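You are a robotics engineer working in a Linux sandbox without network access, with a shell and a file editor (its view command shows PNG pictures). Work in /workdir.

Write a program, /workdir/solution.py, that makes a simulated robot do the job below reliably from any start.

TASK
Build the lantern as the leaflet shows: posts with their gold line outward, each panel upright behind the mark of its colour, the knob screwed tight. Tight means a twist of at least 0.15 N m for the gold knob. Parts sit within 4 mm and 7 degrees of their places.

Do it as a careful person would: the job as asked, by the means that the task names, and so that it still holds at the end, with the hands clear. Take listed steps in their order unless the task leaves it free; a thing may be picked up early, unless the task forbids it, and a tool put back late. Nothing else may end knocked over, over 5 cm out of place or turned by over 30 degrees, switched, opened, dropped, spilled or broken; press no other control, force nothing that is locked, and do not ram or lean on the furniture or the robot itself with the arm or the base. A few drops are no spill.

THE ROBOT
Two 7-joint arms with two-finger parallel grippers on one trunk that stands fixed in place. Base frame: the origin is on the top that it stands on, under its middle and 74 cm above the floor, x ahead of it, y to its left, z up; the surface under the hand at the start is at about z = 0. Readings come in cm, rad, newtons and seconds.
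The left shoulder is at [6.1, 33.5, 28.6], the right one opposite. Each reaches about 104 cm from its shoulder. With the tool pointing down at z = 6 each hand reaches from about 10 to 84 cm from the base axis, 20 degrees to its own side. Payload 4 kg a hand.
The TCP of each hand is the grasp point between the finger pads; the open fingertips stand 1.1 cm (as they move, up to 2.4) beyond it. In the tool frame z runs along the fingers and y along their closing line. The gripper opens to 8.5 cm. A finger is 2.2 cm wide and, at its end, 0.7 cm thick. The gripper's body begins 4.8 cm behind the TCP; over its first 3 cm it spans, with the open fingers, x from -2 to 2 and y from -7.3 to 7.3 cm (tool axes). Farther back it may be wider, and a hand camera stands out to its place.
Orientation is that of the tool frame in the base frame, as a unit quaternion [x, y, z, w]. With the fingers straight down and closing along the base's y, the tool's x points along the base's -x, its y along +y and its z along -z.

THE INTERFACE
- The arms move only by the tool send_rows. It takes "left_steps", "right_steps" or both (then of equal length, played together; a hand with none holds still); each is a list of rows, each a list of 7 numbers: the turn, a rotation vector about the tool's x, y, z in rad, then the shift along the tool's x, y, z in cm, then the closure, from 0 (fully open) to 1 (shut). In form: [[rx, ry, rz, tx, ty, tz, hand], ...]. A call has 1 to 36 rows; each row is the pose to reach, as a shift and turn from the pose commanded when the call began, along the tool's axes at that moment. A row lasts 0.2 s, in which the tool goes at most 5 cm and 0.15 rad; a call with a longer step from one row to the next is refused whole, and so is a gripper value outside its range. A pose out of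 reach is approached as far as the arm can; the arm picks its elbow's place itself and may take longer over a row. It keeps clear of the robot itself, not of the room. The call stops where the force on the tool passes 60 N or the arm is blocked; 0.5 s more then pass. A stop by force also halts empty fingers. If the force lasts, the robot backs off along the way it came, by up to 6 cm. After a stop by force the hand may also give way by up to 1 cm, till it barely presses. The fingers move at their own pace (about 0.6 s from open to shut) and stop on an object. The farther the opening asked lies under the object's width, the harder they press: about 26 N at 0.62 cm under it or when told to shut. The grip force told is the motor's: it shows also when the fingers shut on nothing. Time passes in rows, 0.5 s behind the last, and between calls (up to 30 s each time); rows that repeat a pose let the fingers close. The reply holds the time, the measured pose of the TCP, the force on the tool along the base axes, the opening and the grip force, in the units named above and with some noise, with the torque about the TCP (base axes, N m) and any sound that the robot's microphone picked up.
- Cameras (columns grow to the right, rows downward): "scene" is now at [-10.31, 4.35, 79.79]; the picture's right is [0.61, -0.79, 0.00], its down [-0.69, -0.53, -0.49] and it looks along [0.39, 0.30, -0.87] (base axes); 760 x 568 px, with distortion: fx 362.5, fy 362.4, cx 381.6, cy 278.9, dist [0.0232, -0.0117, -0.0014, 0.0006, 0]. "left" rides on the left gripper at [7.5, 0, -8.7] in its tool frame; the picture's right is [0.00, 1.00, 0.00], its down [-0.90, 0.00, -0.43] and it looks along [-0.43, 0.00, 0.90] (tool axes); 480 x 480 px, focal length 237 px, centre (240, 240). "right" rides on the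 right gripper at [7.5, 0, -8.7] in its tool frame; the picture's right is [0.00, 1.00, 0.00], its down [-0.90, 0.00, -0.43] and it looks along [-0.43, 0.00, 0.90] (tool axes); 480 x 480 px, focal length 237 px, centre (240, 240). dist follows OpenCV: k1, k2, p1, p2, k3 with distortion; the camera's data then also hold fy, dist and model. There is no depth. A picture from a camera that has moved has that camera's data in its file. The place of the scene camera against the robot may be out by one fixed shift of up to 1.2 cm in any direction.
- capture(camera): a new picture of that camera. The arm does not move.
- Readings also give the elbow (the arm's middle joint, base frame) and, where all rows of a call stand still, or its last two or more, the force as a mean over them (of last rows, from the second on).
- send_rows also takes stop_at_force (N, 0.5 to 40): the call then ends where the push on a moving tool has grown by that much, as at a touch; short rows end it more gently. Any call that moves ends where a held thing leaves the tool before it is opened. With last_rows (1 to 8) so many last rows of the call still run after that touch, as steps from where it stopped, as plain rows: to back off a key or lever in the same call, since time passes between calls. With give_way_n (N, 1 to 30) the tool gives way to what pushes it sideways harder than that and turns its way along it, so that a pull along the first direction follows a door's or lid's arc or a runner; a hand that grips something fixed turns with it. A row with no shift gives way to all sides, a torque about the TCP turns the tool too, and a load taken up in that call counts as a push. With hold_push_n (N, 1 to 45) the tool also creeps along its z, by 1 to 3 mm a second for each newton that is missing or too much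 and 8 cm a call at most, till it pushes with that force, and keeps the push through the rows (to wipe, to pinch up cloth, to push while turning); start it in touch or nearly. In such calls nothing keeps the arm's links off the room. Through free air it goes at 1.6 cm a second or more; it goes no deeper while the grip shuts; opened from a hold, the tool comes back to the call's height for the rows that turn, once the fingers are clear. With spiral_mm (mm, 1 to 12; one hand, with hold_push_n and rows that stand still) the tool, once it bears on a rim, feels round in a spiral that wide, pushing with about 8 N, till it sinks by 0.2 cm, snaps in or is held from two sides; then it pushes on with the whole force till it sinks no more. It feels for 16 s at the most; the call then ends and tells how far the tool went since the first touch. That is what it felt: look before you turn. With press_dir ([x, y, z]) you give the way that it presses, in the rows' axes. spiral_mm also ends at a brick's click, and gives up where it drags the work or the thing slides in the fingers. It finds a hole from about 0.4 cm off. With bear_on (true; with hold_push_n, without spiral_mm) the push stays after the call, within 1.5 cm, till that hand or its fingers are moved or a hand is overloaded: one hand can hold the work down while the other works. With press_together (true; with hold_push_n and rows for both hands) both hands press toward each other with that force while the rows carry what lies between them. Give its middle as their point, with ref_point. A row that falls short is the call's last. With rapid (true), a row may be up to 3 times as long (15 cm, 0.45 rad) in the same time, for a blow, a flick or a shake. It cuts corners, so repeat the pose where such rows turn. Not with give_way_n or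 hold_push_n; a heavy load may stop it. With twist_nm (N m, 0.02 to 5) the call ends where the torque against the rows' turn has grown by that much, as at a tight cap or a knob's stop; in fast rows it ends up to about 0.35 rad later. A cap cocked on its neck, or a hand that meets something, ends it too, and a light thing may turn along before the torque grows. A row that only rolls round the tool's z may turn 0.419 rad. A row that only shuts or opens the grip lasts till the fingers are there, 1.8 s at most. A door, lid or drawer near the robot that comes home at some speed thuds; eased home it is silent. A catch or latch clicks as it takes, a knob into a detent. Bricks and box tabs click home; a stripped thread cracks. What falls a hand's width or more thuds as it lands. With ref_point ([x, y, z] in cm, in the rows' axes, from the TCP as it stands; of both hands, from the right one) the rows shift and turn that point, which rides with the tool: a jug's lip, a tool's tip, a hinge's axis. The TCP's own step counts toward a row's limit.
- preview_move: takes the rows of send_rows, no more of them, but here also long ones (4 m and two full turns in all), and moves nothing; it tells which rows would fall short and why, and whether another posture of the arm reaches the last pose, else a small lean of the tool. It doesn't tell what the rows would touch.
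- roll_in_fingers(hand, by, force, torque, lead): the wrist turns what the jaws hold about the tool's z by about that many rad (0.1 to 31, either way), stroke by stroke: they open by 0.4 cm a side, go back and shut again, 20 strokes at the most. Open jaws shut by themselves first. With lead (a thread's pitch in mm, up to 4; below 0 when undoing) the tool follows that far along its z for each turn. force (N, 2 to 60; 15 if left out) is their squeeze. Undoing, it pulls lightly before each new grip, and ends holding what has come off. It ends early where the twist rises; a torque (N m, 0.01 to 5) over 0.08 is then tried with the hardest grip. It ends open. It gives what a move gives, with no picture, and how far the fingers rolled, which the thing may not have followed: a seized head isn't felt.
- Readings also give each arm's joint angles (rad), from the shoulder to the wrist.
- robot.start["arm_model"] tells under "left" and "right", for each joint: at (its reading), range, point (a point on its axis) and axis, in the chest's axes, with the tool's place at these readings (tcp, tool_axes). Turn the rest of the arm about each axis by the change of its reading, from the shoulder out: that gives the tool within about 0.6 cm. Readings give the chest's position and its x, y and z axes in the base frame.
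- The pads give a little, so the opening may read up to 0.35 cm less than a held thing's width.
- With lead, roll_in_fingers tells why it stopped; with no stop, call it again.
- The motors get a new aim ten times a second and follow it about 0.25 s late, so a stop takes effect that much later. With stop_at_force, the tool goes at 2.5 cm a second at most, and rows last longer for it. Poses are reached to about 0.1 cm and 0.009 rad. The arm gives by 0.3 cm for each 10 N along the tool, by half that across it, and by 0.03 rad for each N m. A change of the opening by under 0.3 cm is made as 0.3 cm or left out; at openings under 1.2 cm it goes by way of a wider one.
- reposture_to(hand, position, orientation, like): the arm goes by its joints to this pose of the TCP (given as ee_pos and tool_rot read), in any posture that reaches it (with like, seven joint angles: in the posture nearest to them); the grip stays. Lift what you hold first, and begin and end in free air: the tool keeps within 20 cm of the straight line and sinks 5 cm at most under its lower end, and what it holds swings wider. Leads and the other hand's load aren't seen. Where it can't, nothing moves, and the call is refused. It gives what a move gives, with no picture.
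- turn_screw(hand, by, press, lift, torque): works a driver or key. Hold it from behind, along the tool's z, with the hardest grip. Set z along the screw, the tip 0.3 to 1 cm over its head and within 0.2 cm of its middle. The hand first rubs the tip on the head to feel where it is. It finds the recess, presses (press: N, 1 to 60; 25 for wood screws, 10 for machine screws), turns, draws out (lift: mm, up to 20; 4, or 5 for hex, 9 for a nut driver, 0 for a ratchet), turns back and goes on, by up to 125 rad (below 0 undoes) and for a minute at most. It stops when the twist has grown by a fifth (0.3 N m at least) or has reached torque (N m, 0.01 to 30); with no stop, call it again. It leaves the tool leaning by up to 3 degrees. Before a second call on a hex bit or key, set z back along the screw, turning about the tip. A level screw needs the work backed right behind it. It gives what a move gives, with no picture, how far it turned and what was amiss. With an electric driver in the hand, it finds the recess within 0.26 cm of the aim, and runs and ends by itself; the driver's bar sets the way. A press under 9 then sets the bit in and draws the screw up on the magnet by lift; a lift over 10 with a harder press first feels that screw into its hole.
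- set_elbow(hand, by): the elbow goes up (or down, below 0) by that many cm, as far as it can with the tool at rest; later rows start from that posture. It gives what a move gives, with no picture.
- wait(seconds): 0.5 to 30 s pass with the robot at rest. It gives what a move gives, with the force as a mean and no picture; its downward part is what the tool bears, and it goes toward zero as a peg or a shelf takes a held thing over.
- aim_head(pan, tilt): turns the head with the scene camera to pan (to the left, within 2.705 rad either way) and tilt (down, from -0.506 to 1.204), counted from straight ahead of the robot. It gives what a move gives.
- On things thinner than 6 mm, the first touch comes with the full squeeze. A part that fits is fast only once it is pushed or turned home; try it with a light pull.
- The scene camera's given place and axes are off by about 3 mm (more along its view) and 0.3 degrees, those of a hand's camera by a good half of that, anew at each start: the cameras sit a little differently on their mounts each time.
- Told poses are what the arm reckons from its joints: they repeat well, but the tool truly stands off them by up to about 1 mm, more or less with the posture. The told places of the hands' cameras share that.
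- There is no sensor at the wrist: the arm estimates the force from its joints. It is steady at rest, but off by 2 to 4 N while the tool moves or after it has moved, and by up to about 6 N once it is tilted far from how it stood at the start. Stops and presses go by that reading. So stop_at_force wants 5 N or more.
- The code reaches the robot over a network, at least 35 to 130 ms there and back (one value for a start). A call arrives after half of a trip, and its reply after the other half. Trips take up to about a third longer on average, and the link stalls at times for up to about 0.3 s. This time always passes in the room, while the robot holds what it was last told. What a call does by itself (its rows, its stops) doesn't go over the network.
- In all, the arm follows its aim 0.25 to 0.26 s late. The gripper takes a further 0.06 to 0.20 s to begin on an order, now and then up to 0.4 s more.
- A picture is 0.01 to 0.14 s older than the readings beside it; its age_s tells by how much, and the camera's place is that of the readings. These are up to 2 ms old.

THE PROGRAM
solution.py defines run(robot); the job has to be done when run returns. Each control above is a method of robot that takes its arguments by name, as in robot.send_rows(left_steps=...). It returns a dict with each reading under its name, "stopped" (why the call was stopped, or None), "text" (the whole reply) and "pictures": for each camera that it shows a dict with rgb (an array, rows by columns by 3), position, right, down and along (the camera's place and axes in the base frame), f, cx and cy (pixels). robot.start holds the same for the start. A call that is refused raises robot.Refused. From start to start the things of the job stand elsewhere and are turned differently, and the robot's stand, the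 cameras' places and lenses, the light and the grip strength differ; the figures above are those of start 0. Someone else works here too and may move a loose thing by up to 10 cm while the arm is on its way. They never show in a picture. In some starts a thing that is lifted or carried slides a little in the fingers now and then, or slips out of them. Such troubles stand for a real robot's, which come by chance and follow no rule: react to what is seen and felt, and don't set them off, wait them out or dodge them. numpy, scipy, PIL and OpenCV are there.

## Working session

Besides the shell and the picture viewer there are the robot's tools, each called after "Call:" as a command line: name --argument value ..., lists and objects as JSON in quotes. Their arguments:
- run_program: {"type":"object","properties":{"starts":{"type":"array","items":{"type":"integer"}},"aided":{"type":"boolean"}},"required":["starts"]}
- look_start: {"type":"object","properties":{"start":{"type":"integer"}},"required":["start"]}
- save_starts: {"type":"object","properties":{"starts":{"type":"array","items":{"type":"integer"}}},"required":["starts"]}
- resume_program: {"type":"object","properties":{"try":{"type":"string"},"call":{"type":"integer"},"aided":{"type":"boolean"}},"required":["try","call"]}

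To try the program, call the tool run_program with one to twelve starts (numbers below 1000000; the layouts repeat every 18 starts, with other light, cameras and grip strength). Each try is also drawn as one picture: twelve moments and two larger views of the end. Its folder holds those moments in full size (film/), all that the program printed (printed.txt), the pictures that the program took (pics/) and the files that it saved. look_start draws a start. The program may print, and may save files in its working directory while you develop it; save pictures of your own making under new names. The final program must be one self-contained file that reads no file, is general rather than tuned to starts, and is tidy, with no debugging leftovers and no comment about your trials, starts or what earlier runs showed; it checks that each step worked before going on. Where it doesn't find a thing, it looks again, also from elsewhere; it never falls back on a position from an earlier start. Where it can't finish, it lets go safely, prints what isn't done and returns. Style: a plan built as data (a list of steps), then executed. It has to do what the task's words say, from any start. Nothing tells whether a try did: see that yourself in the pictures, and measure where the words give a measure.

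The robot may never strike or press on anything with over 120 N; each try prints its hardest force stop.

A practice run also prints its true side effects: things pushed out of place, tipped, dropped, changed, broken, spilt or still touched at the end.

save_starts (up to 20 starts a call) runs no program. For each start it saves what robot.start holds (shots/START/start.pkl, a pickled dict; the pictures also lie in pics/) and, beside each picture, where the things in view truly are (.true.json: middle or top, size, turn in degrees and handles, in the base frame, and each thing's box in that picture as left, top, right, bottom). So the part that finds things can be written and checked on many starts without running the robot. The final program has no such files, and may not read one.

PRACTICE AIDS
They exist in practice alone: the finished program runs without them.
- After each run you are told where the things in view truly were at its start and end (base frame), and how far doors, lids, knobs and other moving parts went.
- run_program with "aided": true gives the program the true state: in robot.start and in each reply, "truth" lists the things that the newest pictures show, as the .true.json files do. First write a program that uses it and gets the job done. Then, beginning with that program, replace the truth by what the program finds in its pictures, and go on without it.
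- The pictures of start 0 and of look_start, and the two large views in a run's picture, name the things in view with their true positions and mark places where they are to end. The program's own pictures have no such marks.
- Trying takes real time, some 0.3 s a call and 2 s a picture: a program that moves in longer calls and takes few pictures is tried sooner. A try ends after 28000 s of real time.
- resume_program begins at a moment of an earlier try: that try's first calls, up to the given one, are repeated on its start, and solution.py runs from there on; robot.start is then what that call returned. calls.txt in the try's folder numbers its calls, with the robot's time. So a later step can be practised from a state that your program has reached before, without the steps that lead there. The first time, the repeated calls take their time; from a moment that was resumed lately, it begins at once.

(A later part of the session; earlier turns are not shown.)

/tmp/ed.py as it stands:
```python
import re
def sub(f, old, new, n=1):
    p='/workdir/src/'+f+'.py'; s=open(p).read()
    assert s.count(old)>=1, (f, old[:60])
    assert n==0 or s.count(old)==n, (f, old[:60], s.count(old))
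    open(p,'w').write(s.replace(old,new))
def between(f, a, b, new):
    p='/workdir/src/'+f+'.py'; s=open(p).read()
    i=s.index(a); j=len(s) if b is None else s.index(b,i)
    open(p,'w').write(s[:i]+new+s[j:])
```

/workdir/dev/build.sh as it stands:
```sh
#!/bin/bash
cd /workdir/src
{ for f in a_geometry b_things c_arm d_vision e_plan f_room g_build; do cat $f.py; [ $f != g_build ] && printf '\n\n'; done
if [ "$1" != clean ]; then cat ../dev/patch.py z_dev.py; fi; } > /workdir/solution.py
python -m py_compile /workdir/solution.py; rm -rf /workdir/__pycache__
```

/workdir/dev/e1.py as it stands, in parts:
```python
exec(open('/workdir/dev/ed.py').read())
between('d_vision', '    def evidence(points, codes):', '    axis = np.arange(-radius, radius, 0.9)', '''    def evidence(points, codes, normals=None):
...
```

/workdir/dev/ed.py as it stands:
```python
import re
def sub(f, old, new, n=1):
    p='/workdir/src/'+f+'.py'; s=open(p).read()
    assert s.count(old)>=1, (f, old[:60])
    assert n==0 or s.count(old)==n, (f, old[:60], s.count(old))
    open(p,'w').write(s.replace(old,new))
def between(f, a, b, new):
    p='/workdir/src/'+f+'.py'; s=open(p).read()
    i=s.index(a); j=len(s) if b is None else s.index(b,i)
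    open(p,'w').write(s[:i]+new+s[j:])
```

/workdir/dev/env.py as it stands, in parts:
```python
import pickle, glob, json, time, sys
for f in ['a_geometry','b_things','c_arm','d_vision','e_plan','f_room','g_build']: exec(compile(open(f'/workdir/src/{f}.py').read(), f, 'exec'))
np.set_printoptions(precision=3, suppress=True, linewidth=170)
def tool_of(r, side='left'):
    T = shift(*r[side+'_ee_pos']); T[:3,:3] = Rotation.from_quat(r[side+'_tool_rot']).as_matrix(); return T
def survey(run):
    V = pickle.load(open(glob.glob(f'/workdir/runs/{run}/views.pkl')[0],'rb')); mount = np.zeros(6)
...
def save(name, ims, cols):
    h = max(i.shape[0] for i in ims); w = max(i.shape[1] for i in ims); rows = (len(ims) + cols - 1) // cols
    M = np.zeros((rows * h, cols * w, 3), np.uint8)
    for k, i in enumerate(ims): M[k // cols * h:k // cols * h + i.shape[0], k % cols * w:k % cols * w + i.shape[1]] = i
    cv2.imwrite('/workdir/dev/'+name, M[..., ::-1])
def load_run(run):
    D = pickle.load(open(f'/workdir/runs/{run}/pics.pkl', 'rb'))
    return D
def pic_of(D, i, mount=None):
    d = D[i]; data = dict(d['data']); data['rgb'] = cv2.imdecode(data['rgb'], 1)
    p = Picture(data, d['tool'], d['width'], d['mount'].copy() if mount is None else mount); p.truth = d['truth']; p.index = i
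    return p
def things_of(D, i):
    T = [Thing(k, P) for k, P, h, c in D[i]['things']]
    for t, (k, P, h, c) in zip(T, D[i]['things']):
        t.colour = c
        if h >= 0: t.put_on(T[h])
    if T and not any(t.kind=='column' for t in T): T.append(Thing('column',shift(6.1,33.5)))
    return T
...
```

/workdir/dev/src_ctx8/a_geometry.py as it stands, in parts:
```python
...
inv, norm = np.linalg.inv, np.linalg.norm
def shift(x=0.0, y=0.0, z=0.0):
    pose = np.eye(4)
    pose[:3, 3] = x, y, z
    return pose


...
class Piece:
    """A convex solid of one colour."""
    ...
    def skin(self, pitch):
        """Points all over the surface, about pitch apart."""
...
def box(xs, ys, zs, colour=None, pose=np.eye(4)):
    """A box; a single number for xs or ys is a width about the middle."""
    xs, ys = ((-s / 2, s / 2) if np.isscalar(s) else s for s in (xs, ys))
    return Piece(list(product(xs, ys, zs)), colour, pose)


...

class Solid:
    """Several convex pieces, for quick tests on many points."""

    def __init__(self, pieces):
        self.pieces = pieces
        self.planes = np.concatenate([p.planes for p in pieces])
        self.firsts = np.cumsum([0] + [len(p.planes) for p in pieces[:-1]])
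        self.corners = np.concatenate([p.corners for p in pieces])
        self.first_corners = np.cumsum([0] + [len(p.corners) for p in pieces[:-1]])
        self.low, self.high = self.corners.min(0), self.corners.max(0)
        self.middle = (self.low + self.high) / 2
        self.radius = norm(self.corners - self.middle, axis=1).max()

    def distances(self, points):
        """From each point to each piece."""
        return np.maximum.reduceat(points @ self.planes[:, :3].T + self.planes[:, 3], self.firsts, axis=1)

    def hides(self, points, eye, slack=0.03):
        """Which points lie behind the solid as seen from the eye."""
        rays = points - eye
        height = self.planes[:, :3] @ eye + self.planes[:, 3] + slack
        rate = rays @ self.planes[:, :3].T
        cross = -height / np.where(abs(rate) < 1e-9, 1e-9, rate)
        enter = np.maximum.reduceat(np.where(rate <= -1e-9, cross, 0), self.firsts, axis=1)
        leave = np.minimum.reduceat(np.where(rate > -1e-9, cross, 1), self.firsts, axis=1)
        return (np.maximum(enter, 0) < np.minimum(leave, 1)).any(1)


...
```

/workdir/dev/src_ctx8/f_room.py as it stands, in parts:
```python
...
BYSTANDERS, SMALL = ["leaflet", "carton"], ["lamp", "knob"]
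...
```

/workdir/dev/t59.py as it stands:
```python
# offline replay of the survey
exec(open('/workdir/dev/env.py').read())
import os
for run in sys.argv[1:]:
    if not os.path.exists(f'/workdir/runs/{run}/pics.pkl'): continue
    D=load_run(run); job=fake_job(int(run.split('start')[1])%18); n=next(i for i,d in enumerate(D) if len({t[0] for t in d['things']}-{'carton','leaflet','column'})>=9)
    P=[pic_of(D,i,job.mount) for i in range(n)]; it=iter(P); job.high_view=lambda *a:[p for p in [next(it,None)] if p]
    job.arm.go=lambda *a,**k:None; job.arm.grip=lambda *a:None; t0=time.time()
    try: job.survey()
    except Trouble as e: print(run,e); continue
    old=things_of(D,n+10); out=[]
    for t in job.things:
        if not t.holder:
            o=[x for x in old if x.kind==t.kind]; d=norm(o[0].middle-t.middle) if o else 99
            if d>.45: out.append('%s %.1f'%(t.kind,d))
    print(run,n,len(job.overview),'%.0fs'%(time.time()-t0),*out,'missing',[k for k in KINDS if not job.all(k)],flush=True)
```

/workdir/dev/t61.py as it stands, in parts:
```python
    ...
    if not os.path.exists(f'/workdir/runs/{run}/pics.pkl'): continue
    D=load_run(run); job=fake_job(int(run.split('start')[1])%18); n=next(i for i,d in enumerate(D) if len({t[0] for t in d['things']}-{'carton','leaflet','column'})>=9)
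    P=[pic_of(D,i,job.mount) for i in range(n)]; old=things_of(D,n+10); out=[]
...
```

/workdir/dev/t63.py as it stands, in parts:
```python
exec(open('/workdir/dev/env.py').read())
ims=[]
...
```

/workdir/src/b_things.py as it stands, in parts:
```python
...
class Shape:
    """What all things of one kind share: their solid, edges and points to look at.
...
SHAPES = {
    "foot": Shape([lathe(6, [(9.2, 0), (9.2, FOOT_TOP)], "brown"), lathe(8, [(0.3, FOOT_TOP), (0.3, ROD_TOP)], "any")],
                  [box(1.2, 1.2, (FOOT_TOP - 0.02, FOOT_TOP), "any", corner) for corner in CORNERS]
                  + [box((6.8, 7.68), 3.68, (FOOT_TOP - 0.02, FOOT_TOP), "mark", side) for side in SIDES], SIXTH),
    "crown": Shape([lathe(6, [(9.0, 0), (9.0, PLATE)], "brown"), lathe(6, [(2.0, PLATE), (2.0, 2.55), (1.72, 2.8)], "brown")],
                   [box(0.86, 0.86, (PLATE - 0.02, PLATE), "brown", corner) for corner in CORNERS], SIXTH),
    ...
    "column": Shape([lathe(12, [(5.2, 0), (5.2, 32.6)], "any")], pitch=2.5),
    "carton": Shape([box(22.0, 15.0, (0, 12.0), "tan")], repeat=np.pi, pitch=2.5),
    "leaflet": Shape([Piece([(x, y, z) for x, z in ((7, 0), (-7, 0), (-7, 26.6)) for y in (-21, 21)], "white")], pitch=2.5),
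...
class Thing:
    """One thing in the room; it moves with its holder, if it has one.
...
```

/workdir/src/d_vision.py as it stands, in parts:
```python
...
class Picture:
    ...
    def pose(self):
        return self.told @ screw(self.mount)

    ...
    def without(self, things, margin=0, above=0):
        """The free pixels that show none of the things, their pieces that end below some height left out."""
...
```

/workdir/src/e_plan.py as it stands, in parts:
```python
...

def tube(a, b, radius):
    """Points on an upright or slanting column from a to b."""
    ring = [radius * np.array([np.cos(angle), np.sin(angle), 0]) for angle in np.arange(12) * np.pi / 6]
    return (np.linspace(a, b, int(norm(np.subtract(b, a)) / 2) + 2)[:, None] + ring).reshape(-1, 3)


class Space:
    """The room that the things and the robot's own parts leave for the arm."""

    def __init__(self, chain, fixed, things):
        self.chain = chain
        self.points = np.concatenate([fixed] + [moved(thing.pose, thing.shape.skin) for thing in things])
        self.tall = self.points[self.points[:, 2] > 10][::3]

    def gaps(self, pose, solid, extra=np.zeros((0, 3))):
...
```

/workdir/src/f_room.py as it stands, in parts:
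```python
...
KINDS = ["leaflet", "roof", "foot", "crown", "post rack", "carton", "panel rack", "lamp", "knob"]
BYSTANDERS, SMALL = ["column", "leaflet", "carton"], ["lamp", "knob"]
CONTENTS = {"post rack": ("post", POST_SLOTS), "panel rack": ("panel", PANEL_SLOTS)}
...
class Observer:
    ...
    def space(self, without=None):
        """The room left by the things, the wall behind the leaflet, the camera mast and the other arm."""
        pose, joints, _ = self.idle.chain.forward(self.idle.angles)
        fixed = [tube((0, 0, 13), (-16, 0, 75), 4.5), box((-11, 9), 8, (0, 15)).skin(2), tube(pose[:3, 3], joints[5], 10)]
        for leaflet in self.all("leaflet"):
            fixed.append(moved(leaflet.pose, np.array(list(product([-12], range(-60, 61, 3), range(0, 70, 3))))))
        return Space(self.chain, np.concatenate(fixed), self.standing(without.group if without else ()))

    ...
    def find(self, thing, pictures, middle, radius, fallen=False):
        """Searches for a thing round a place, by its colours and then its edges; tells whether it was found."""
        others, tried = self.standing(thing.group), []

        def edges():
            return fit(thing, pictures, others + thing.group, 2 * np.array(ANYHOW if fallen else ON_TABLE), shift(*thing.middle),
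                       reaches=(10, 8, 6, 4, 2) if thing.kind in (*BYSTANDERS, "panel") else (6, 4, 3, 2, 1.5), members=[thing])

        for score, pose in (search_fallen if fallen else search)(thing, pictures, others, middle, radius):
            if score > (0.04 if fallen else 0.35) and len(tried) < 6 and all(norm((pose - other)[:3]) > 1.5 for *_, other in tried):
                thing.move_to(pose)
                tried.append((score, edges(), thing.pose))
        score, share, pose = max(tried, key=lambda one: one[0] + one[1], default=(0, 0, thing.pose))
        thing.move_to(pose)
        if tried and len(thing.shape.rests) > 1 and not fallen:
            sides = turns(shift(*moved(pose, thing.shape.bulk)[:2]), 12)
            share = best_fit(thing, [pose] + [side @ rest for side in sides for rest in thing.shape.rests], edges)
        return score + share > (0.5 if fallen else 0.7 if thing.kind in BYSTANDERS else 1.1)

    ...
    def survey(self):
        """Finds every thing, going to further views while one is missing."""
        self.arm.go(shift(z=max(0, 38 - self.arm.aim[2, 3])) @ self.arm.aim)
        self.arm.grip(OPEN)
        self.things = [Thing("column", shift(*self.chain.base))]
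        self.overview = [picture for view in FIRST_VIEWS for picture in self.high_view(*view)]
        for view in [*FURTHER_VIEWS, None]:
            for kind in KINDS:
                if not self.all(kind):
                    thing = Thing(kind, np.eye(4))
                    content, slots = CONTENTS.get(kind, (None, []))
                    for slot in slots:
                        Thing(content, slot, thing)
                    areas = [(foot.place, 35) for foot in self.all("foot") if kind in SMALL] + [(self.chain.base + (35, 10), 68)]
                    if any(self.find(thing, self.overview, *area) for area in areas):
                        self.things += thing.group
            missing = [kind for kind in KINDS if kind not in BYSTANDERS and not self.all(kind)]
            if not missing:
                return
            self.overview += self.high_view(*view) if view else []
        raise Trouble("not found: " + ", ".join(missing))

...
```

View /workdir/dev/o.png

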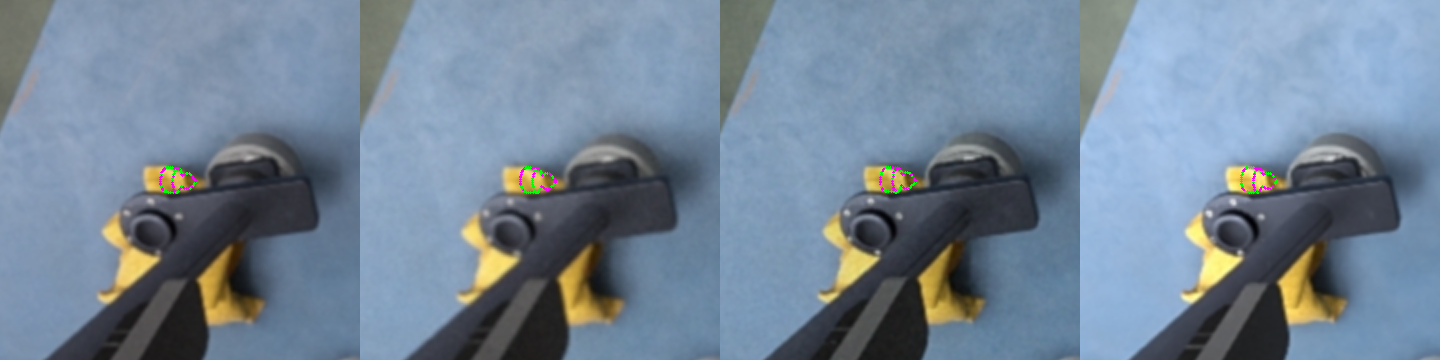

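```bash
cd /workdir; grep -n "tube(" src/*.py; python - <<'E'
exec(open('/workdir/dev/ed.py').read())
between('e_plan','def tube(','class Space','')
sub('a_geometry','''class Solid:
''','''def tube(a, b, radius):
    """Points on an upright or slanting column from a to b."""
    ring = [radius * np.array([np.cos(angle), np.sin(angle), 0]) for angle in np.arange(12) * np.pi / 6]
    return (np.linspace(a, b, int(norm(np.subtract(b, a)) / 2) + 2)[:, None] + ring).reshape(-1, 3)


class Solid:
''')
sub('b_things','''    "carton": Shape(''','''    "mast": Shape([box((-11, 9), 8, (0, 15), "any"), Piece(tube((0, 0, 13), (-16, 0, 75), 4.5), "any")], pitch=2.5),
    "carton": Shape(''')
sub('f_room','["column", "leaflet", "carton"]','["column", "mast", "leaflet", "carton"]')
sub('f_room','the wall behind the leaflet, the camera mast and the other arm','the wall behind the leaflet and the other arm')
sub('f_room','fixed = [tube((0, 0, 13), (-16, 0, 75), 4.5), box((-11, 9), 8, (0, 15)).skin(2), tube(pose[:3, 3], joints[5], 10)]','fixed = [tube(pose[:3, 3], joints[5], 10)]')
sub('f_room','self.things = [Thing("column", shift(*self.chain.base))]','self.things = [Thing("column", shift(*self.chain.base)), Thing("mast", np.eye(4))]')
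s=open('/workdir/dev/env.py').read()
s=s.replace("    return T\nclass Fake","    if T and not any(t.kind=='mast' for t in T): T.append(Thing('mast',np.eye(4)))\n    return T\nclass Fake")
open('/workdir/dev/env.py','w').write(s)
E
grep -n "self.things = \|if self.things\|self.space()" src/*.py
cat > dev/t64.py <<'E'
exec(open('/workdir/dev/env.py').read())
print(len(SHAPES['mast'].skin), len(SHAPES['mast'].solid.planes))
ims=[]
for run in sys.argv[1:]:
    D=load_run(run); P=[pic_of(D,i) for i in (5,6)]; old=things_of(D,17)
    for p in P:
        m=p.without([t for t in old if t.kind in('mast','column')]); im=p.rgb.copy(); im[~m]*=(1,.6,.6); ims.append(im.astype(np.uint8))
save('o.png',ims,4)
E
python dev/t64.py 029_start77 030_start87
```

```text
src/e_plan.py:65:def tube(a, b, radius):
src/e_plan.py:90:        upper_arm = tube(joints[1], joints[3], 5.5)
src/f_room.py:40:        fixed = [tube((0, 0, 13), (-16, 0, 75), 4.5), box((-11, 9), 8, (0, 15)).skin(2), tube(pose[:3, 3], joints[5], 10)]
src/f_room.py:47:        space = self.space()
src/f_room.py:90:        space, start, near, here = self.space(), self.arm.aim, self.arm.angles, self.picture(of_load)
src/f_room.py:280:        self.things = [Thing("column", shift(*self.chain.base)), Thing("mast", np.eye(4))]
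src/g_build.py:121:                    and self.space().access(line, self.load.move.handling, descent.drop)[1] is None):
src/g_build.py:338:        if self.things:
741 20
```

View /workdir/dev/o.png

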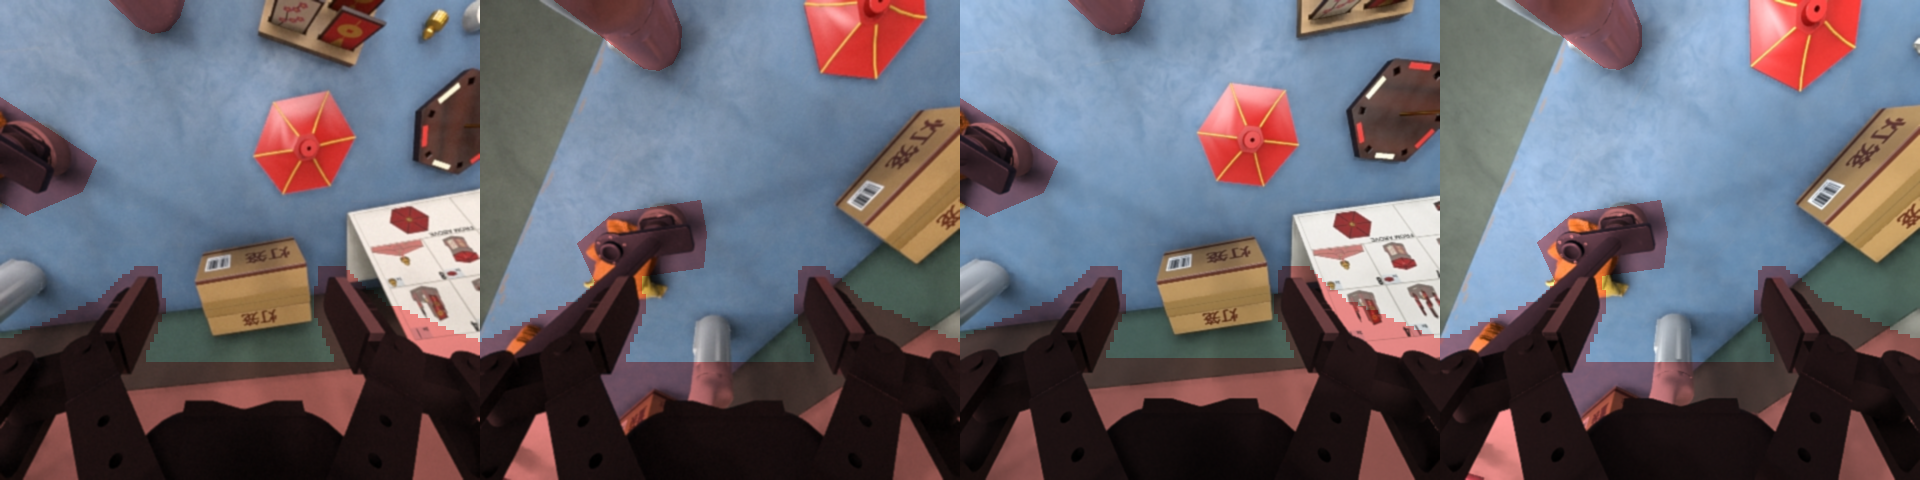

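```bash
cd /workdir; python - <<'E'
exec(open('/workdir/dev/ed.py').read())
sub('b_things','''    "mast": Shape([box((-11, 9), 8, (0, 15), "any"), Piece(tube((0, 0, 13), (-16, 0, 75), 4.5), "any")], pitch=2.5),
''','''    "mast": Shape([box((-11, 9), 8, (0, 15), "any"), Piece(tube((0, 0, 13), (-4, 0, 28), 5.5), "any"),
                   Piece(tube((-4, 0, 28), (-16, 0, 75), 4.5), "any")], pitch=2.5),
''')
sub('f_room','''0.7 if thing.kind in BYSTANDERS else 1.1)''','''0.7 if thing.kind in BYSTANDERS else 1.05)''')
E
python dev/t64.py 029_start77 030_start87;  sed -i "s/-{'carton','leaflet','column'}/-{'carton','leaflet','column','mast'}/" dev/t59.py dev/t61.py
(python dev/t59.py 028_start54 028_start56 028_start58 028_start60 028_start64 028_start65 029_start73 029_start75 029_start77 > dev/o1.txt & python dev/t59.py 029_start79 029_start80 029_start81 030_start84 030_start85 030_start86 030_start87 030_start88 025_start53 > dev/o2.txt; wait); cat dev/o1.txt dev/o2.txt
```

```text
839 34
028_start54 7 7 18s column 0.5 missing []
028_start56 7 7 19s column 0.5 post rack 1.4 missing []
028_start58 7 7 17s column 0.5 crown 0.5 knob 0.6 missing []
028_start60 7 7 18s column 0.5 missing []
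028_start64 7 7 19s column 0.5 missing []
028_start65 7 7 19s column 0.5 knob 0.7 missing []
029_start73 7 7 20s column 0.5 missing []
029_start75 7 7 19s column 0.5 missing []
029_start77 7 7 21s column 0.5 missing []
029_start79 7 7 20s column 0.5 missing []
029_start80 7 7 19s column 0.5 missing []
029_start81 7 7 19s column 0.5 missing []
030_start84 7 7 18s column 0.5 missing []
030_start85 7 7 18s column 0.5 missing []
030_start86 7 7 19s column 0.5 missing []
030_start87 7 7 20s column 0.5 missing []
030_start88 7 7 17s column 0.5 missing []
025_start53 7 7 18s column 0.5 missing []
```

View /workdir/dev/o.png

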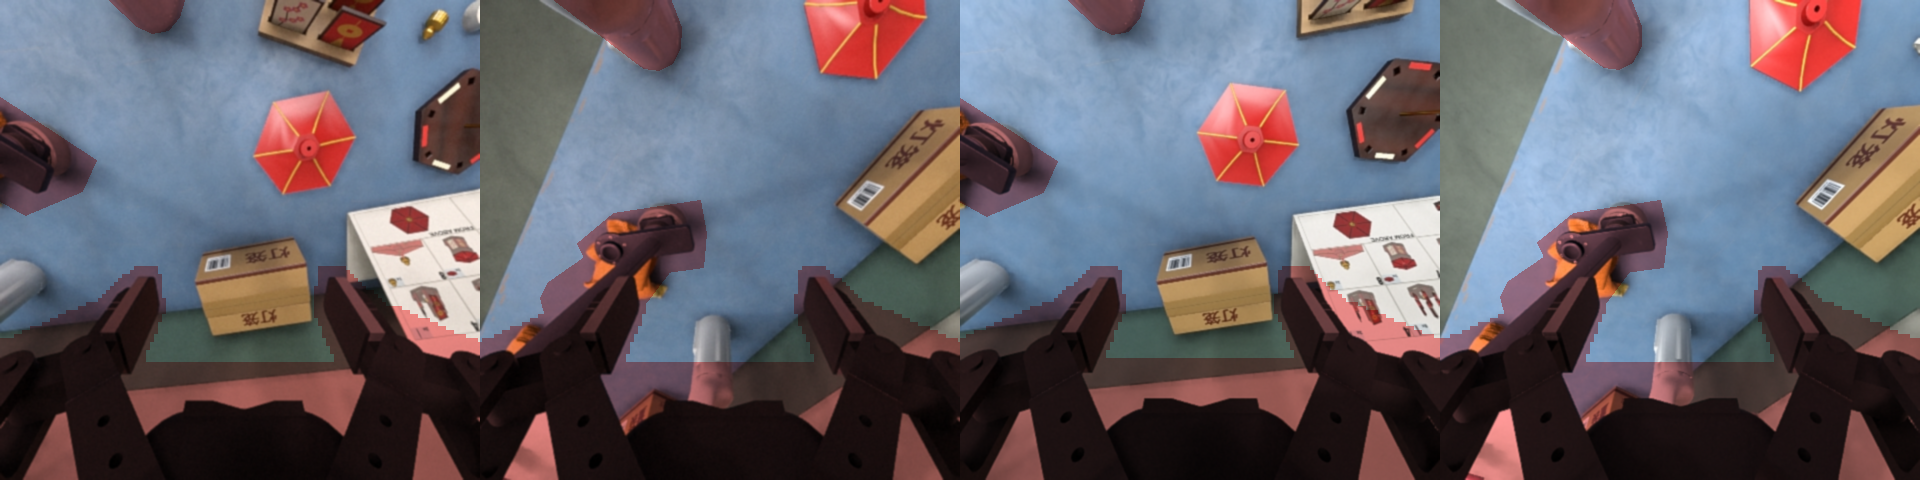

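```bash
cd /workdir; rm -rf dev/src_ctx9; cp -r src dev/src_ctx9; dev/build.sh; head -30 dev/sim.py; (python dev/sim.py 030_start88 > dev/o1.txt 2>&1 & python dev/sim.py 028_start54 > dev/o2.txt 2>&1; wait); tail -3 dev/o1.txt dev/o2.txt
```

```text
# kinematic dry run of the plan on surveyed layouts
exec(open('/workdir/dev/env.py').read())
class Refused(Exception): pass
def surveyed(run):
    D=load_run(run); n=int(run.split('start')[1]); job=fake_job(n%18); job.overview=P=[pic_of(D,i,job.mount) for i in range(7)]
    i=next((i for i,d in enumerate(D) if i>16 and any(c for *_,c in d['things'])),None)
    if i is not None:
        job.things=things_of(D,i)
    else:
        job.things=[Thing("column",shift(*job.chain.base))]
        for kind in KINDS:
            thing=Thing(kind,np.eye(4)); content,slots=CONTENTS.get(kind,(None,[]))
            for slot in slots: Thing(content,slot,thing)
            if job.find(thing,P,job.chain.base+(35,10),68): job.things+=thing.group
        for k,p in enumerate(job.all('panel')): p.colour='red' if k<3 else 'cream'
    job.marks=['red','cream']*3
    return job
def dry(job, verbose=False):
    arm=job.arm; arm.reply=dict(arm.reply); st=dict(swings=0,loaded=0,high=0)
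    def setq(q,pose):
        arm.reply['left_joint angles']=q; arm.reply['left_ee_pos']=pose[:3,3]; arm.reply['left_tool_rot']=Rotation.from_matrix(pose[:3,:3]).as_quat(); arm.aim=pose
    def rows(poses,**o):
        for p in poses:
            q=job.chain.exact(p,arm.angles)
            if norm(unscrew(inv(p)@job.chain.forward(q)[0]))>0.3 or (abs(q)>job.chain.high).any(): raise Trouble('sim: short %s'%q)
            setq(q,p)
            if o.get('stop_at_force')==7 and job.load and (p@job.load.pose)[2,3]<job.load.move.goal[2,3]: return True
        return False
    def swing(q,pose=None):
        setq(q,job.chain.forward(q)[0] if pose is None else pose); st['swings']+=1
tail: option used in invalid context -- 3
```

```bash
cd /workdir; tail -n3 dev/o1.txt; tail -n3 dev/o2.txt
```

```text
030_start88 r=42 20s 66 35 34 la5@40 po3@-10 po4@-18 po4@-18 po4@-18 po5@-18 po5@-18 pa4@-18 pa4@18 pa5@-25 pa6@18 pa6@32 pa9@40 cr3@12 ro2@12 kn2@0
028_start54 r=28 53s 120 62 32 la7@40 fo2@15 [ASIDE foot True by 9 tilt 0] po3@18 po3@18 po4@18 po5@10 po5@-10 po6@25 pa8@32 pa4@55 [ASIDE panel True by 8 tilt 0] pa11@40 pa10@45 [ASIDE panel True by 45 tilt 90] pa5@32 pa7@25 pa8@32 pa3@65 [ASIDE panel True by 8 tilt 0] pa7@25 cr2@-12 ro3@12 kn7@45 [ASIDE knob True by 26 tilt 0] kn2@0
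```

Call:
run_program --starts '[88,89,90,92,94,96]' --aided true

```text
start 88: the program ran to its end; ended at 1473 s after 587 calls; force stops 0; side effects: none; picture: runs/031_start88/film.png
truly, at the start (base frame, cm): lantern foot middle [47.1, 42.0, 9.9], turned 123.0 degrees; lantern lamp middle [43.4, 67.5, 2.4], turned -136.0 degrees; lantern post middle [58.5, 86.8, 7.6], turned 129.0 degrees; red lantern panel middle [21.7, 51.4, 6.0], turned -125.0 degrees; lantern post middle [54.2, 83.4, 7.6], turned 129.0 degrees; lantern post middle [49.9, 79.9, 7.6], turned 129.0 degrees; red lantern panel middle [25.0, 49.2, 6.0], turned -125.0 degrees; lantern post middle [61.6, 82.9, 7.6], turned 129.0 degrees; cream lantern panel middle [20.2, 42.3, 6.0], turned -125.0 degrees; lantern post middle [57.3, 79.5, 7.6], turned 129.0 degrees; red lantern panel middle [28.3, 46.9, 6.0], turned -125.0 degrees; lantern post middle [53.0, 76.0, 7.6], turned 129.0 degrees; cream lantern panel middle [23.5, 40.0, 6.0], turned -125.0 degrees; lantern crown middle [70.8, 63.5, 1.4], turned 173.0 degrees; lantern roof middle [37.7, 17.0, 2.3], turned 42.0 degrees; gold knob middle [38.1, 59.8, 1.7], turned -138.0 degrees
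truly, at the end (base frame, cm): lantern foot middle [47.1, 42.0, 9.9], turned 123.0 degrees; lantern post middle [51.0, 36.2, 7.4], turned -57.0 degrees; red lantern panel middle [41.6, 44.9, 7.4], turned -117.0 degrees; lantern post middle [44.0, 35.7, 7.4], turned -117.0 degrees; lantern post middle [40.0, 41.6, 7.4], turned -176.0 degrees; red lantern panel middle [47.5, 35.9, 7.4], turned 3.0 degrees; lantern post middle [43.2, 47.9, 7.4], turned 124.0 degrees; cream lantern panel middle [41.9, 38.7, 7.4], turned -57.0 degrees; lantern crown middle [47.1, 42.1, 14.4], turned 123.0 degrees; lantern roof middle [47.1, 42.1, 16.8], turned 63.0 degrees; gold knob middle [47.1, 42.0, 20.7], turned -74.0 degrees; lantern leaflet middle [73.9, 31.8, 13.3], turned -131.0 degrees; lantern carton middle [43.7, -4.8, 6.0], turned -132.0 degrees; panel holder middle [22.8, 45.6, 1.1], turned -125.0 degrees
The lantern is built.

start 89: the program ran to its end; ended at 1613 s after 660 calls; force stops 0; side effects: none; picture: runs/031_start89/film.png
truly, at the start (base frame, cm): lantern foot middle [56.3, 49.3, 9.9], turned 161.0 degrees; lantern lamp middle [36.3, 51.9, 2.4], turned 138.0 degrees; lantern post middle [50.5, 78.4, 7.6], turned 142.0 degrees; red lantern panel middle [19.9, 50.7, 6.0], turned -129.0 degrees; lantern post middle [47.1, 74.0, 7.6], turned 142.0 degrees; cream lantern panel middle [14.7, 44.2, 6.0], turned -129.0 degrees; lantern post middle [43.7, 69.7, 7.6], turned 142.0 degrees; red lantern panel middle [23.0, 48.2, 6.0], turned -129.0 degrees; lantern post middle [54.5, 75.3, 7.6], turned 142.0 degrees; lantern post middle [51.1, 71.0, 7.6], turned 142.0 degrees; red lantern panel middle [26.2, 45.7, 6.0], turned -129.0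 degrees; lantern post middle [47.7, 66.6, 7.6], turned 142.0 degrees; cream lantern panel middle [20.9, 39.1, 6.0], turned -129.0 degrees; lantern crown middle [72.9, 66.6, 1.4], turned 33.0 degrees; lantern roof middle [34.0, 29.1, 2.3], turned 148.0 degrees; gold knob middle [41.8, 57.2, 1.3], turned -33.0 degrees
truly, at the end (base frame, cm): lantern foot middle [56.3, 49.3, 9.9], turned 161.0 degrees; red lantern panel middle [50.2, 48.1, 7.4], turned -79.0 degrees; lantern post middle [49.7, 51.6, 7.4], turned 161.0 degrees; lantern post middle [51.0, 44.7, 7.4], turned -140.0 degrees; lantern post middle [57.7, 42.3, 7.4], turned -79.0 degrees; cream lantern panel middle [54.3, 43.3, 7.4], turned 161.0 degrees; lantern crown middle [56.4, 49.2, 14.4], turned 40.0 degrees; lantern roof middle [56.4, 49.3, 16.8], turned -80.0 degrees; gold knob middle [56.3, 49.3, 20.7], turned -151.0 degrees; lantern leaflet middle [69.3, 23.9, 13.3], turned -134.0 degrees; lantern carton middle [43.7, -4.8, 6.0], turned -132.0 degrees; post holder middle [49.0, 72.6, 1.1], turned -128.0 degrees
The lantern is built.

start 90: the program ran to its end; ended at 2014 s after 855 calls; force stops 0; side effects: none; picture: runs/031_start90/film.png
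truly, at the start (base frame, cm): lantern foot middle [24.7, 40.3, 9.9], turned 29.0 degrees; lantern lamp middle [7.3, 44.2, 2.4], turned -159.0 degrees; lantern post middle [2.8, 71.4, 7.6], turned 165.0 degrees; red lantern panel middle [2.8, 19.5, 6.0], turned -82.0 degrees; lantern post middle [1.4, 66.1, 7.6], turned 165.0 degrees; cream lantern panel middle [3.9, 11.2, 6.0], turned -82.0 degrees; lantern post middle [0.0, 60.8, 7.6], turned 165.0 degrees; red lantern panel middle [6.8, 20.0, 6.0], turned -82.0 degrees; lantern post middle [7.7, 70.2, 7.6], turned 165.0 degrees; cream lantern panel middle [7.9, 11.7, 6.0], turned -82.0 degrees; lantern post middle [6.3, 64.8, 7.6], turned 165.0 degrees; red lantern panel middle [10.7, 20.6, 6.0], turned -82.0 degrees; lantern post middle [4.9, 59.5, 7.6], turned 165.0 degrees; cream lantern panel middle [11.9, 12.2, 6.0], turned -82.0 degrees; lantern crown middle [25.6, 69.9, 1.4], turned 143.0 degrees; lantern roof middle [28.6, 12.2, 2.3], turned 1.0 degrees
truly, at the end (base frame, cm): lantern foot middle [30.0, 46.9, 9.9], turned 29.0 degrees; lantern post middle [29.9, 39.8, 7.4], turned -91.0 degrees; red lantern panel middle [32.9, 41.4, 7.4], turned 29.0 degrees; lantern post middle [36.2, 50.4, 7.4], turned 29.0 degrees; cream lantern panel middle [36.3, 46.9, 7.4], turned -91.0 degrees; lantern post middle [23.8, 43.5, 7.4], turned -150.0 degrees; red lantern panel middle [23.8, 47.1, 7.4], turned 89.0 degrees; lantern post middle [36.0, 43.3, 7.4], turned -31.0 degrees; cream lantern panel middle [26.8, 41.6, 7.4], turned -32.0 degrees; lantern post middle [23.9, 50.6, 7.4], turned 148.0 degrees; lantern crown middle [30.0, 46.9, 14.4], turned -151.0 degrees; lantern roof middle [30.0, 46.9,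 16.8], turned 24.0 degrees; gold knob middle [30.0, 46.9, 20.7], turned 2.0 degrees; lantern leaflet middle [52.7, 38.1, 13.3], turned -89.0 degrees
The lantern is built.

start 92: the program ran to its end; ended at 1501 s after 628 calls; force stops 0; side effects: none; picture: runs/031_start92/film.png
truly, at the start (base frame, cm): lantern foot middle [54.1, 48.0, 9.9], turned 44.0 degrees; lantern lamp middle [40.2, 50.8, 2.4], turned -42.0 degrees; red lantern panel middle [23.9, 47.3, 6.0], turned -126.0 degrees; lantern post middle [49.7, 78.5, 7.6], turned 139.0 degrees; cream lantern panel middle [19.0, 40.5, 6.0], turned -126.0 degrees; lantern post middle [46.0, 74.4, 7.6], turned 139.0 degrees; red lantern panel middle [27.2, 44.9, 6.0], turned -126.0 degrees; lantern post middle [57.1, 79.4, 7.6], turned 139.0 degrees; cream lantern panel middle [22.2, 38.1, 6.0], turned -126.0 degrees; lantern post middle [53.4, 75.2, 7.6], turned 139.0 degrees; red lantern panel middle [30.4, 42.6, 6.0], turned -126.0 degrees; lantern post middle [49.8, 71.1, 7.6], turned 139.0 degrees; cream lantern panel middle [25.5, 35.8, 6.0], turned -126.0 degrees; lantern crown middle [65.2, 67.3, 1.4], turned -122.0 degrees; lantern roof middle [41.9, 30.8, 2.3], turned 134.0 degrees; gold knob middle [35.3, 56.2, 1.3], turned -121.0 degrees
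truly, at the end (base frame, cm): lantern foot middle [54.1, 48.1, 9.9], turned 45.0 degrees; lantern post middle [59.1, 53.1, 7.4], turned 45.0 degrees; lantern post middle [47.3, 50.0, 7.4], turned 164.0 degrees; lantern post middle [60.9, 46.2, 7.4], turned -15.0 degrees; cream lantern panel middle [52.5, 42.1, 7.4], turned 165.0 degrees; lantern post middle [55.9, 41.3, 7.4], turned -75.0 degrees; red lantern panel middle [48.0, 46.5, 7.4], turned -75.0 degrees; lantern post middle [49.1, 43.2, 7.4], turned -135.0 degrees; cream lantern panel middle [60.1, 49.6, 7.4], turned 105.0 degrees; lantern crown middle [54.2, 48.1, 14.4], turned -135.0 degrees; lantern roof middle [54.2, 48.1, 16.8], turned 165.0 degrees; gold knob middle [54.1, 48.1, 20.7], turned 155.0 degrees; lantern leaflet middle [74.3, 31.7, 13.3], turned -136.0 degrees; lantern carton middle [43.7, -4.8, 6.0], turned -132.0 degrees; post holder middle [51.4, 76.9, 1.1], turned -131.0 degrees; panel holder middle [24.8, 41.5, 1.1], turned -126.0 degrees
The lantern is built.

start 94: the program ran to its end; ended at 1657 s after 681 calls; force stops 0; side effects: none; picture: runs/031_start94/film.png
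truly, at the start (base frame, cm): lantern foot middle [52.7, 44.1, 9.9], turned -147.0 degrees; lantern lamp middle [38.8, 52.9, 2.4], turned -73.0 degrees; lantern post middle [54.6, 78.0, 7.6], turned 127.0 degrees; red lantern panel middle [25.0, 49.6, 6.0], turned -141.0 degrees; lantern post middle [50.2, 74.8, 7.6], turned 127.0 degrees; cream lantern panel middle [18.4, 44.3, 6.0], turned -141.0 degrees; lantern post middle [45.8, 71.5, 7.6], turned 127.0 degrees; red lantern panel middle [27.5, 46.5, 6.0], turned -141.0 degrees; lantern post middle [57.6, 74.0, 7.6], turned 127.0 degrees; cream lantern panel middle [21.0, 41.2, 6.0], turned -141.0 degrees; lantern post middle [53.2, 70.8, 7.6], turned 127.0 degrees; red lantern panel middle [30.0, 43.4, 6.0], turned -141.0 degrees; lantern post middle [48.8, 67.5, 7.6], turned 127.0 degrees; cream lantern panel middle [23.5, 38.1, 6.0], turned -141.0 degrees; lantern crown middle [67.5, 64.8, 1.4], turned -142.0 degrees; lantern roof middle [35.9, 27.8, 2.3], turned -141.0 degrees
truly, at the end (base frame, cm): lantern foot middle [52.6, 44.0, 9.9], turned -148.0 degrees; lantern post middle [52.9, 36.9, 7.4], turned -88.0 degrees; cream lantern panel middle [46.4, 43.7, 7.4], turned 91.0 degrees; lantern post middle [46.4, 47.4, 7.4], turned 152.0 degrees; red lantern panel middle [49.7, 38.5, 7.4], turned -27.0 degrees; cream lantern panel middle [55.9, 38.7, 7.4], turned -148.0 degrees; lantern post middle [46.6, 40.2, 7.4], turned -148.0 degrees; lantern crown middle [52.6, 43.9, 14.4], turned -148.0 degrees; lantern roof middle [52.6, 43.9, 16.8], turned -88.0 degrees; gold knob middle [52.6, 44.0, 20.7], turned -159.0 degrees; lantern leaflet middle [69.5, 24.5, 13.3], turned -135.0 degrees; lantern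 carton middle [43.7, -4.8, 6.0], turned -132.0 degrees; panel holder middle [24.4, 43.7, 1.1], turned -141.0 degrees; post holder middle [51.6, 72.8, 1.1], turned -144.0 degrees
The lantern is built.

start 96: the program ran to its end; ended at 1566 s after 638 calls; force stops 0; side effects: none; picture: runs/031_start96/film.png
truly, at the start (base frame, cm): lantern foot middle [53.4, 48.0, 9.9], turned 1.0 degrees; lantern lamp middle [37.7, 60.4, 2.4], turned -148.0 degrees; lantern post middle [58.9, 84.7, 7.6], turned 122.0 degrees; red lantern panel middle [24.7, 48.7, 6.0], turned -142.0 degrees; lantern post middle [54.2, 81.7, 7.6], turned 122.0 degrees; cream lantern panel middle [18.0, 43.5, 6.0], turned -142.0 degrees; lantern post middle [49.6, 78.8, 7.6], turned 122.0 degrees; red lantern panel middle [27.1, 45.5, 6.0], turned -142.0 degrees; lantern post middle [61.6, 80.4, 7.6], turned 122.0 degrees; cream lantern panel middle [20.5, 40.4, 6.0], turned -142.0 degrees; lantern post middle [56.9, 77.5, 7.6], turned 122.0 degrees; red lantern panel middle [29.6, 42.3, 6.0], turned -142.0 degrees; lantern post middle [52.3, 74.6, 7.6], turned 122.0 degrees; cream lantern panel middle [22.9, 37.2, 6.0], turned -142.0 degrees; lantern crown middle [76.4, 64.4, 1.4], turned -131.0 degrees; lantern roof middle [37.7, 22.1, 2.3], turned 43.0 degrees
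truly, at the end (base frame, cm): lantern foot middle [53.5, 48.1, 9.9], turned 1.0 degrees; red lantern panel middle [53.5, 41.9, 7.4], turned 1.0 degrees; lantern post middle [46.4, 47.9, 7.4], turned -179.0 degrees; cream lantern panel middle [48.2, 44.8, 7.4], turned -59.0 degrees; lantern post middle [57.1, 42.0, 7.4], turned -59.0 degrees; red lantern panel middle [48.0, 51.1, 7.4], turned -119.0 degrees; lantern post middle [50.0, 41.9, 7.4], turned -120.0 degrees; lantern post middle [49.8, 54.1, 7.4], turned 121.0 degrees; lantern crown middle [53.5, 48.1, 14.4], turned -179.0 degrees; lantern roof middle [53.5, 48.0, 16.8], turned 61.0 degrees; gold knob middle [53.5, 48.1, 20.7], turned -160.0 degrees; lantern leaflet middle [75.6, 32.8, 13.3], turned -141.0 degrees; lantern carton middle [43.7, -4.8, 6.0], turned -132.0 degrees; panel holder middle [23.9, 42.7, 1.1], turned -142.0 degrees
The lantern is built.
```

```bash
cd /workdir; ls runs | tail -7; for r in runs/031_*; do echo "== $r"; grep -cE "TOUCH" $r/log.txt; grep -E "TROUBLE|RECOVER|EXAMINE|FIND_LOST|SET_ASIDE|END" $r/log.txt | cut -c1-140; grep -E "(fit|best) (post|panel|crown|roof|knob|lamp|foot)" $r/log.txt | wc -l; done; cat dev/shares.py dev/lows.py | head -50
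```

```text
030_start88
031_start88
031_start89
031_start90
031_start92
031_start94
031_start96
== runs/031_start88
10
END mount [-0.101 -0.078 -0.436 -0.001  0.003  0.002] cpu 197 wall 1030 rss 435
271
== runs/031_start89
13
SET_ASIDE #448 panel
SET_ASIDE #575 knob
SET_ASIDE #597 knob
END mount [-0.199 -0.131 -0.027  0.001  0.002  0.001] cpu 224 wall 1110 rss 429
309
== runs/031_start90
42
SET_ASIDE #98 foot
SET_ASIDE #403 panel
SET_ASIDE #465 panel
EXAMINE #496 panel
SET_ASIDE #600 panel
SET_ASIDE #793 knob
END mount [-0.07  -0.041 -0.018  0.002  0.002  0.001] cpu 283 wall 1356 rss 454
395
== runs/031_start92
11
SET_ASIDE #562 knob
END mount [ 0.05  -0.116 -0.056  0.002  0.002  0.001] cpu 190 wall 1017 rss 433
276
== runs/031_start94
14
SET_ASIDE #469 panel
SET_ASIDE #596 knob
SET_ASIDE #618 knob
END mount [-0.073 -0.005 -0.278  0.002  0.     0.   ] cpu 240 wall 1158 rss 433
341
== runs/031_start96
12
SET_ASIDE #450 panel
SET_ASIDE #573 knob
END mount [-0.041  0.19  -0.32   0.002  0.     0.   ] cpu 202 wall 1094 rss 420
272
import re,glob,sys,collections,numpy as np
S=collections.defaultdict(list)
for f in [g for r in sys.argv[1:] for g in glob.glob(f'/workdir/runs/{r}*/log.txt')]:
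    ctx=''
    for l in open(f):
        if l[0].isupper(): ctx=l.split()[0]
        m=re.match(r'  fit (.*?) \[.*?\] s([\d.]+)',l)
        if m and ctx not in('SURVEY','FIND_LOST','EXAMINE'): S[(m[1],ctx)].append((float(m[2]),f.split('/')[-2]))
for k in sorted(S):
    v=np.array([x[0] for x in S[k]]); print(k,len(v),np.percentile(v,[0,5,25,50,100]).round(2), [x[1][-2:]+':%.2f'%x[0] for x in sorted(S[k])[:4]])
import sys,re,glob
# first in-hand measurement error of each LOWER, and number of touches
for f in sys.argv[1:]:
    L=open(f+'/log.txt').read().split('\n'); out=[]
    for i,l in enumerate(L):
        if l.startswith('LOWER') and L[i+1].startswith('  fit'):
            j=i+1; n=0
            while j<len(L) and L[j].startswith(' '): n+='TOUCH' in L[j]; j+=1
            m=re.search(r'fit (\w+).*share (\S+) d (\[.*?\]).*TRUE-est \[(.*?)\] yaw (\S+) tilt (\S+)',L[i+1])
            if m:
                e=[float(x) for x in m[4].split()]; dz=float(m[3][1:-1].split()[2])
                if n>1 or max(map(abs,e))>0.27 or abs(dz)>.25: out.append('%s%s s%s dz%.2f e%s y%s t%s n%d'%(m[1][:3],l[5:],m[2],dz,e,m[5],m[6],n))
    print(f.split('/')[-1],' | '.join(out))
```

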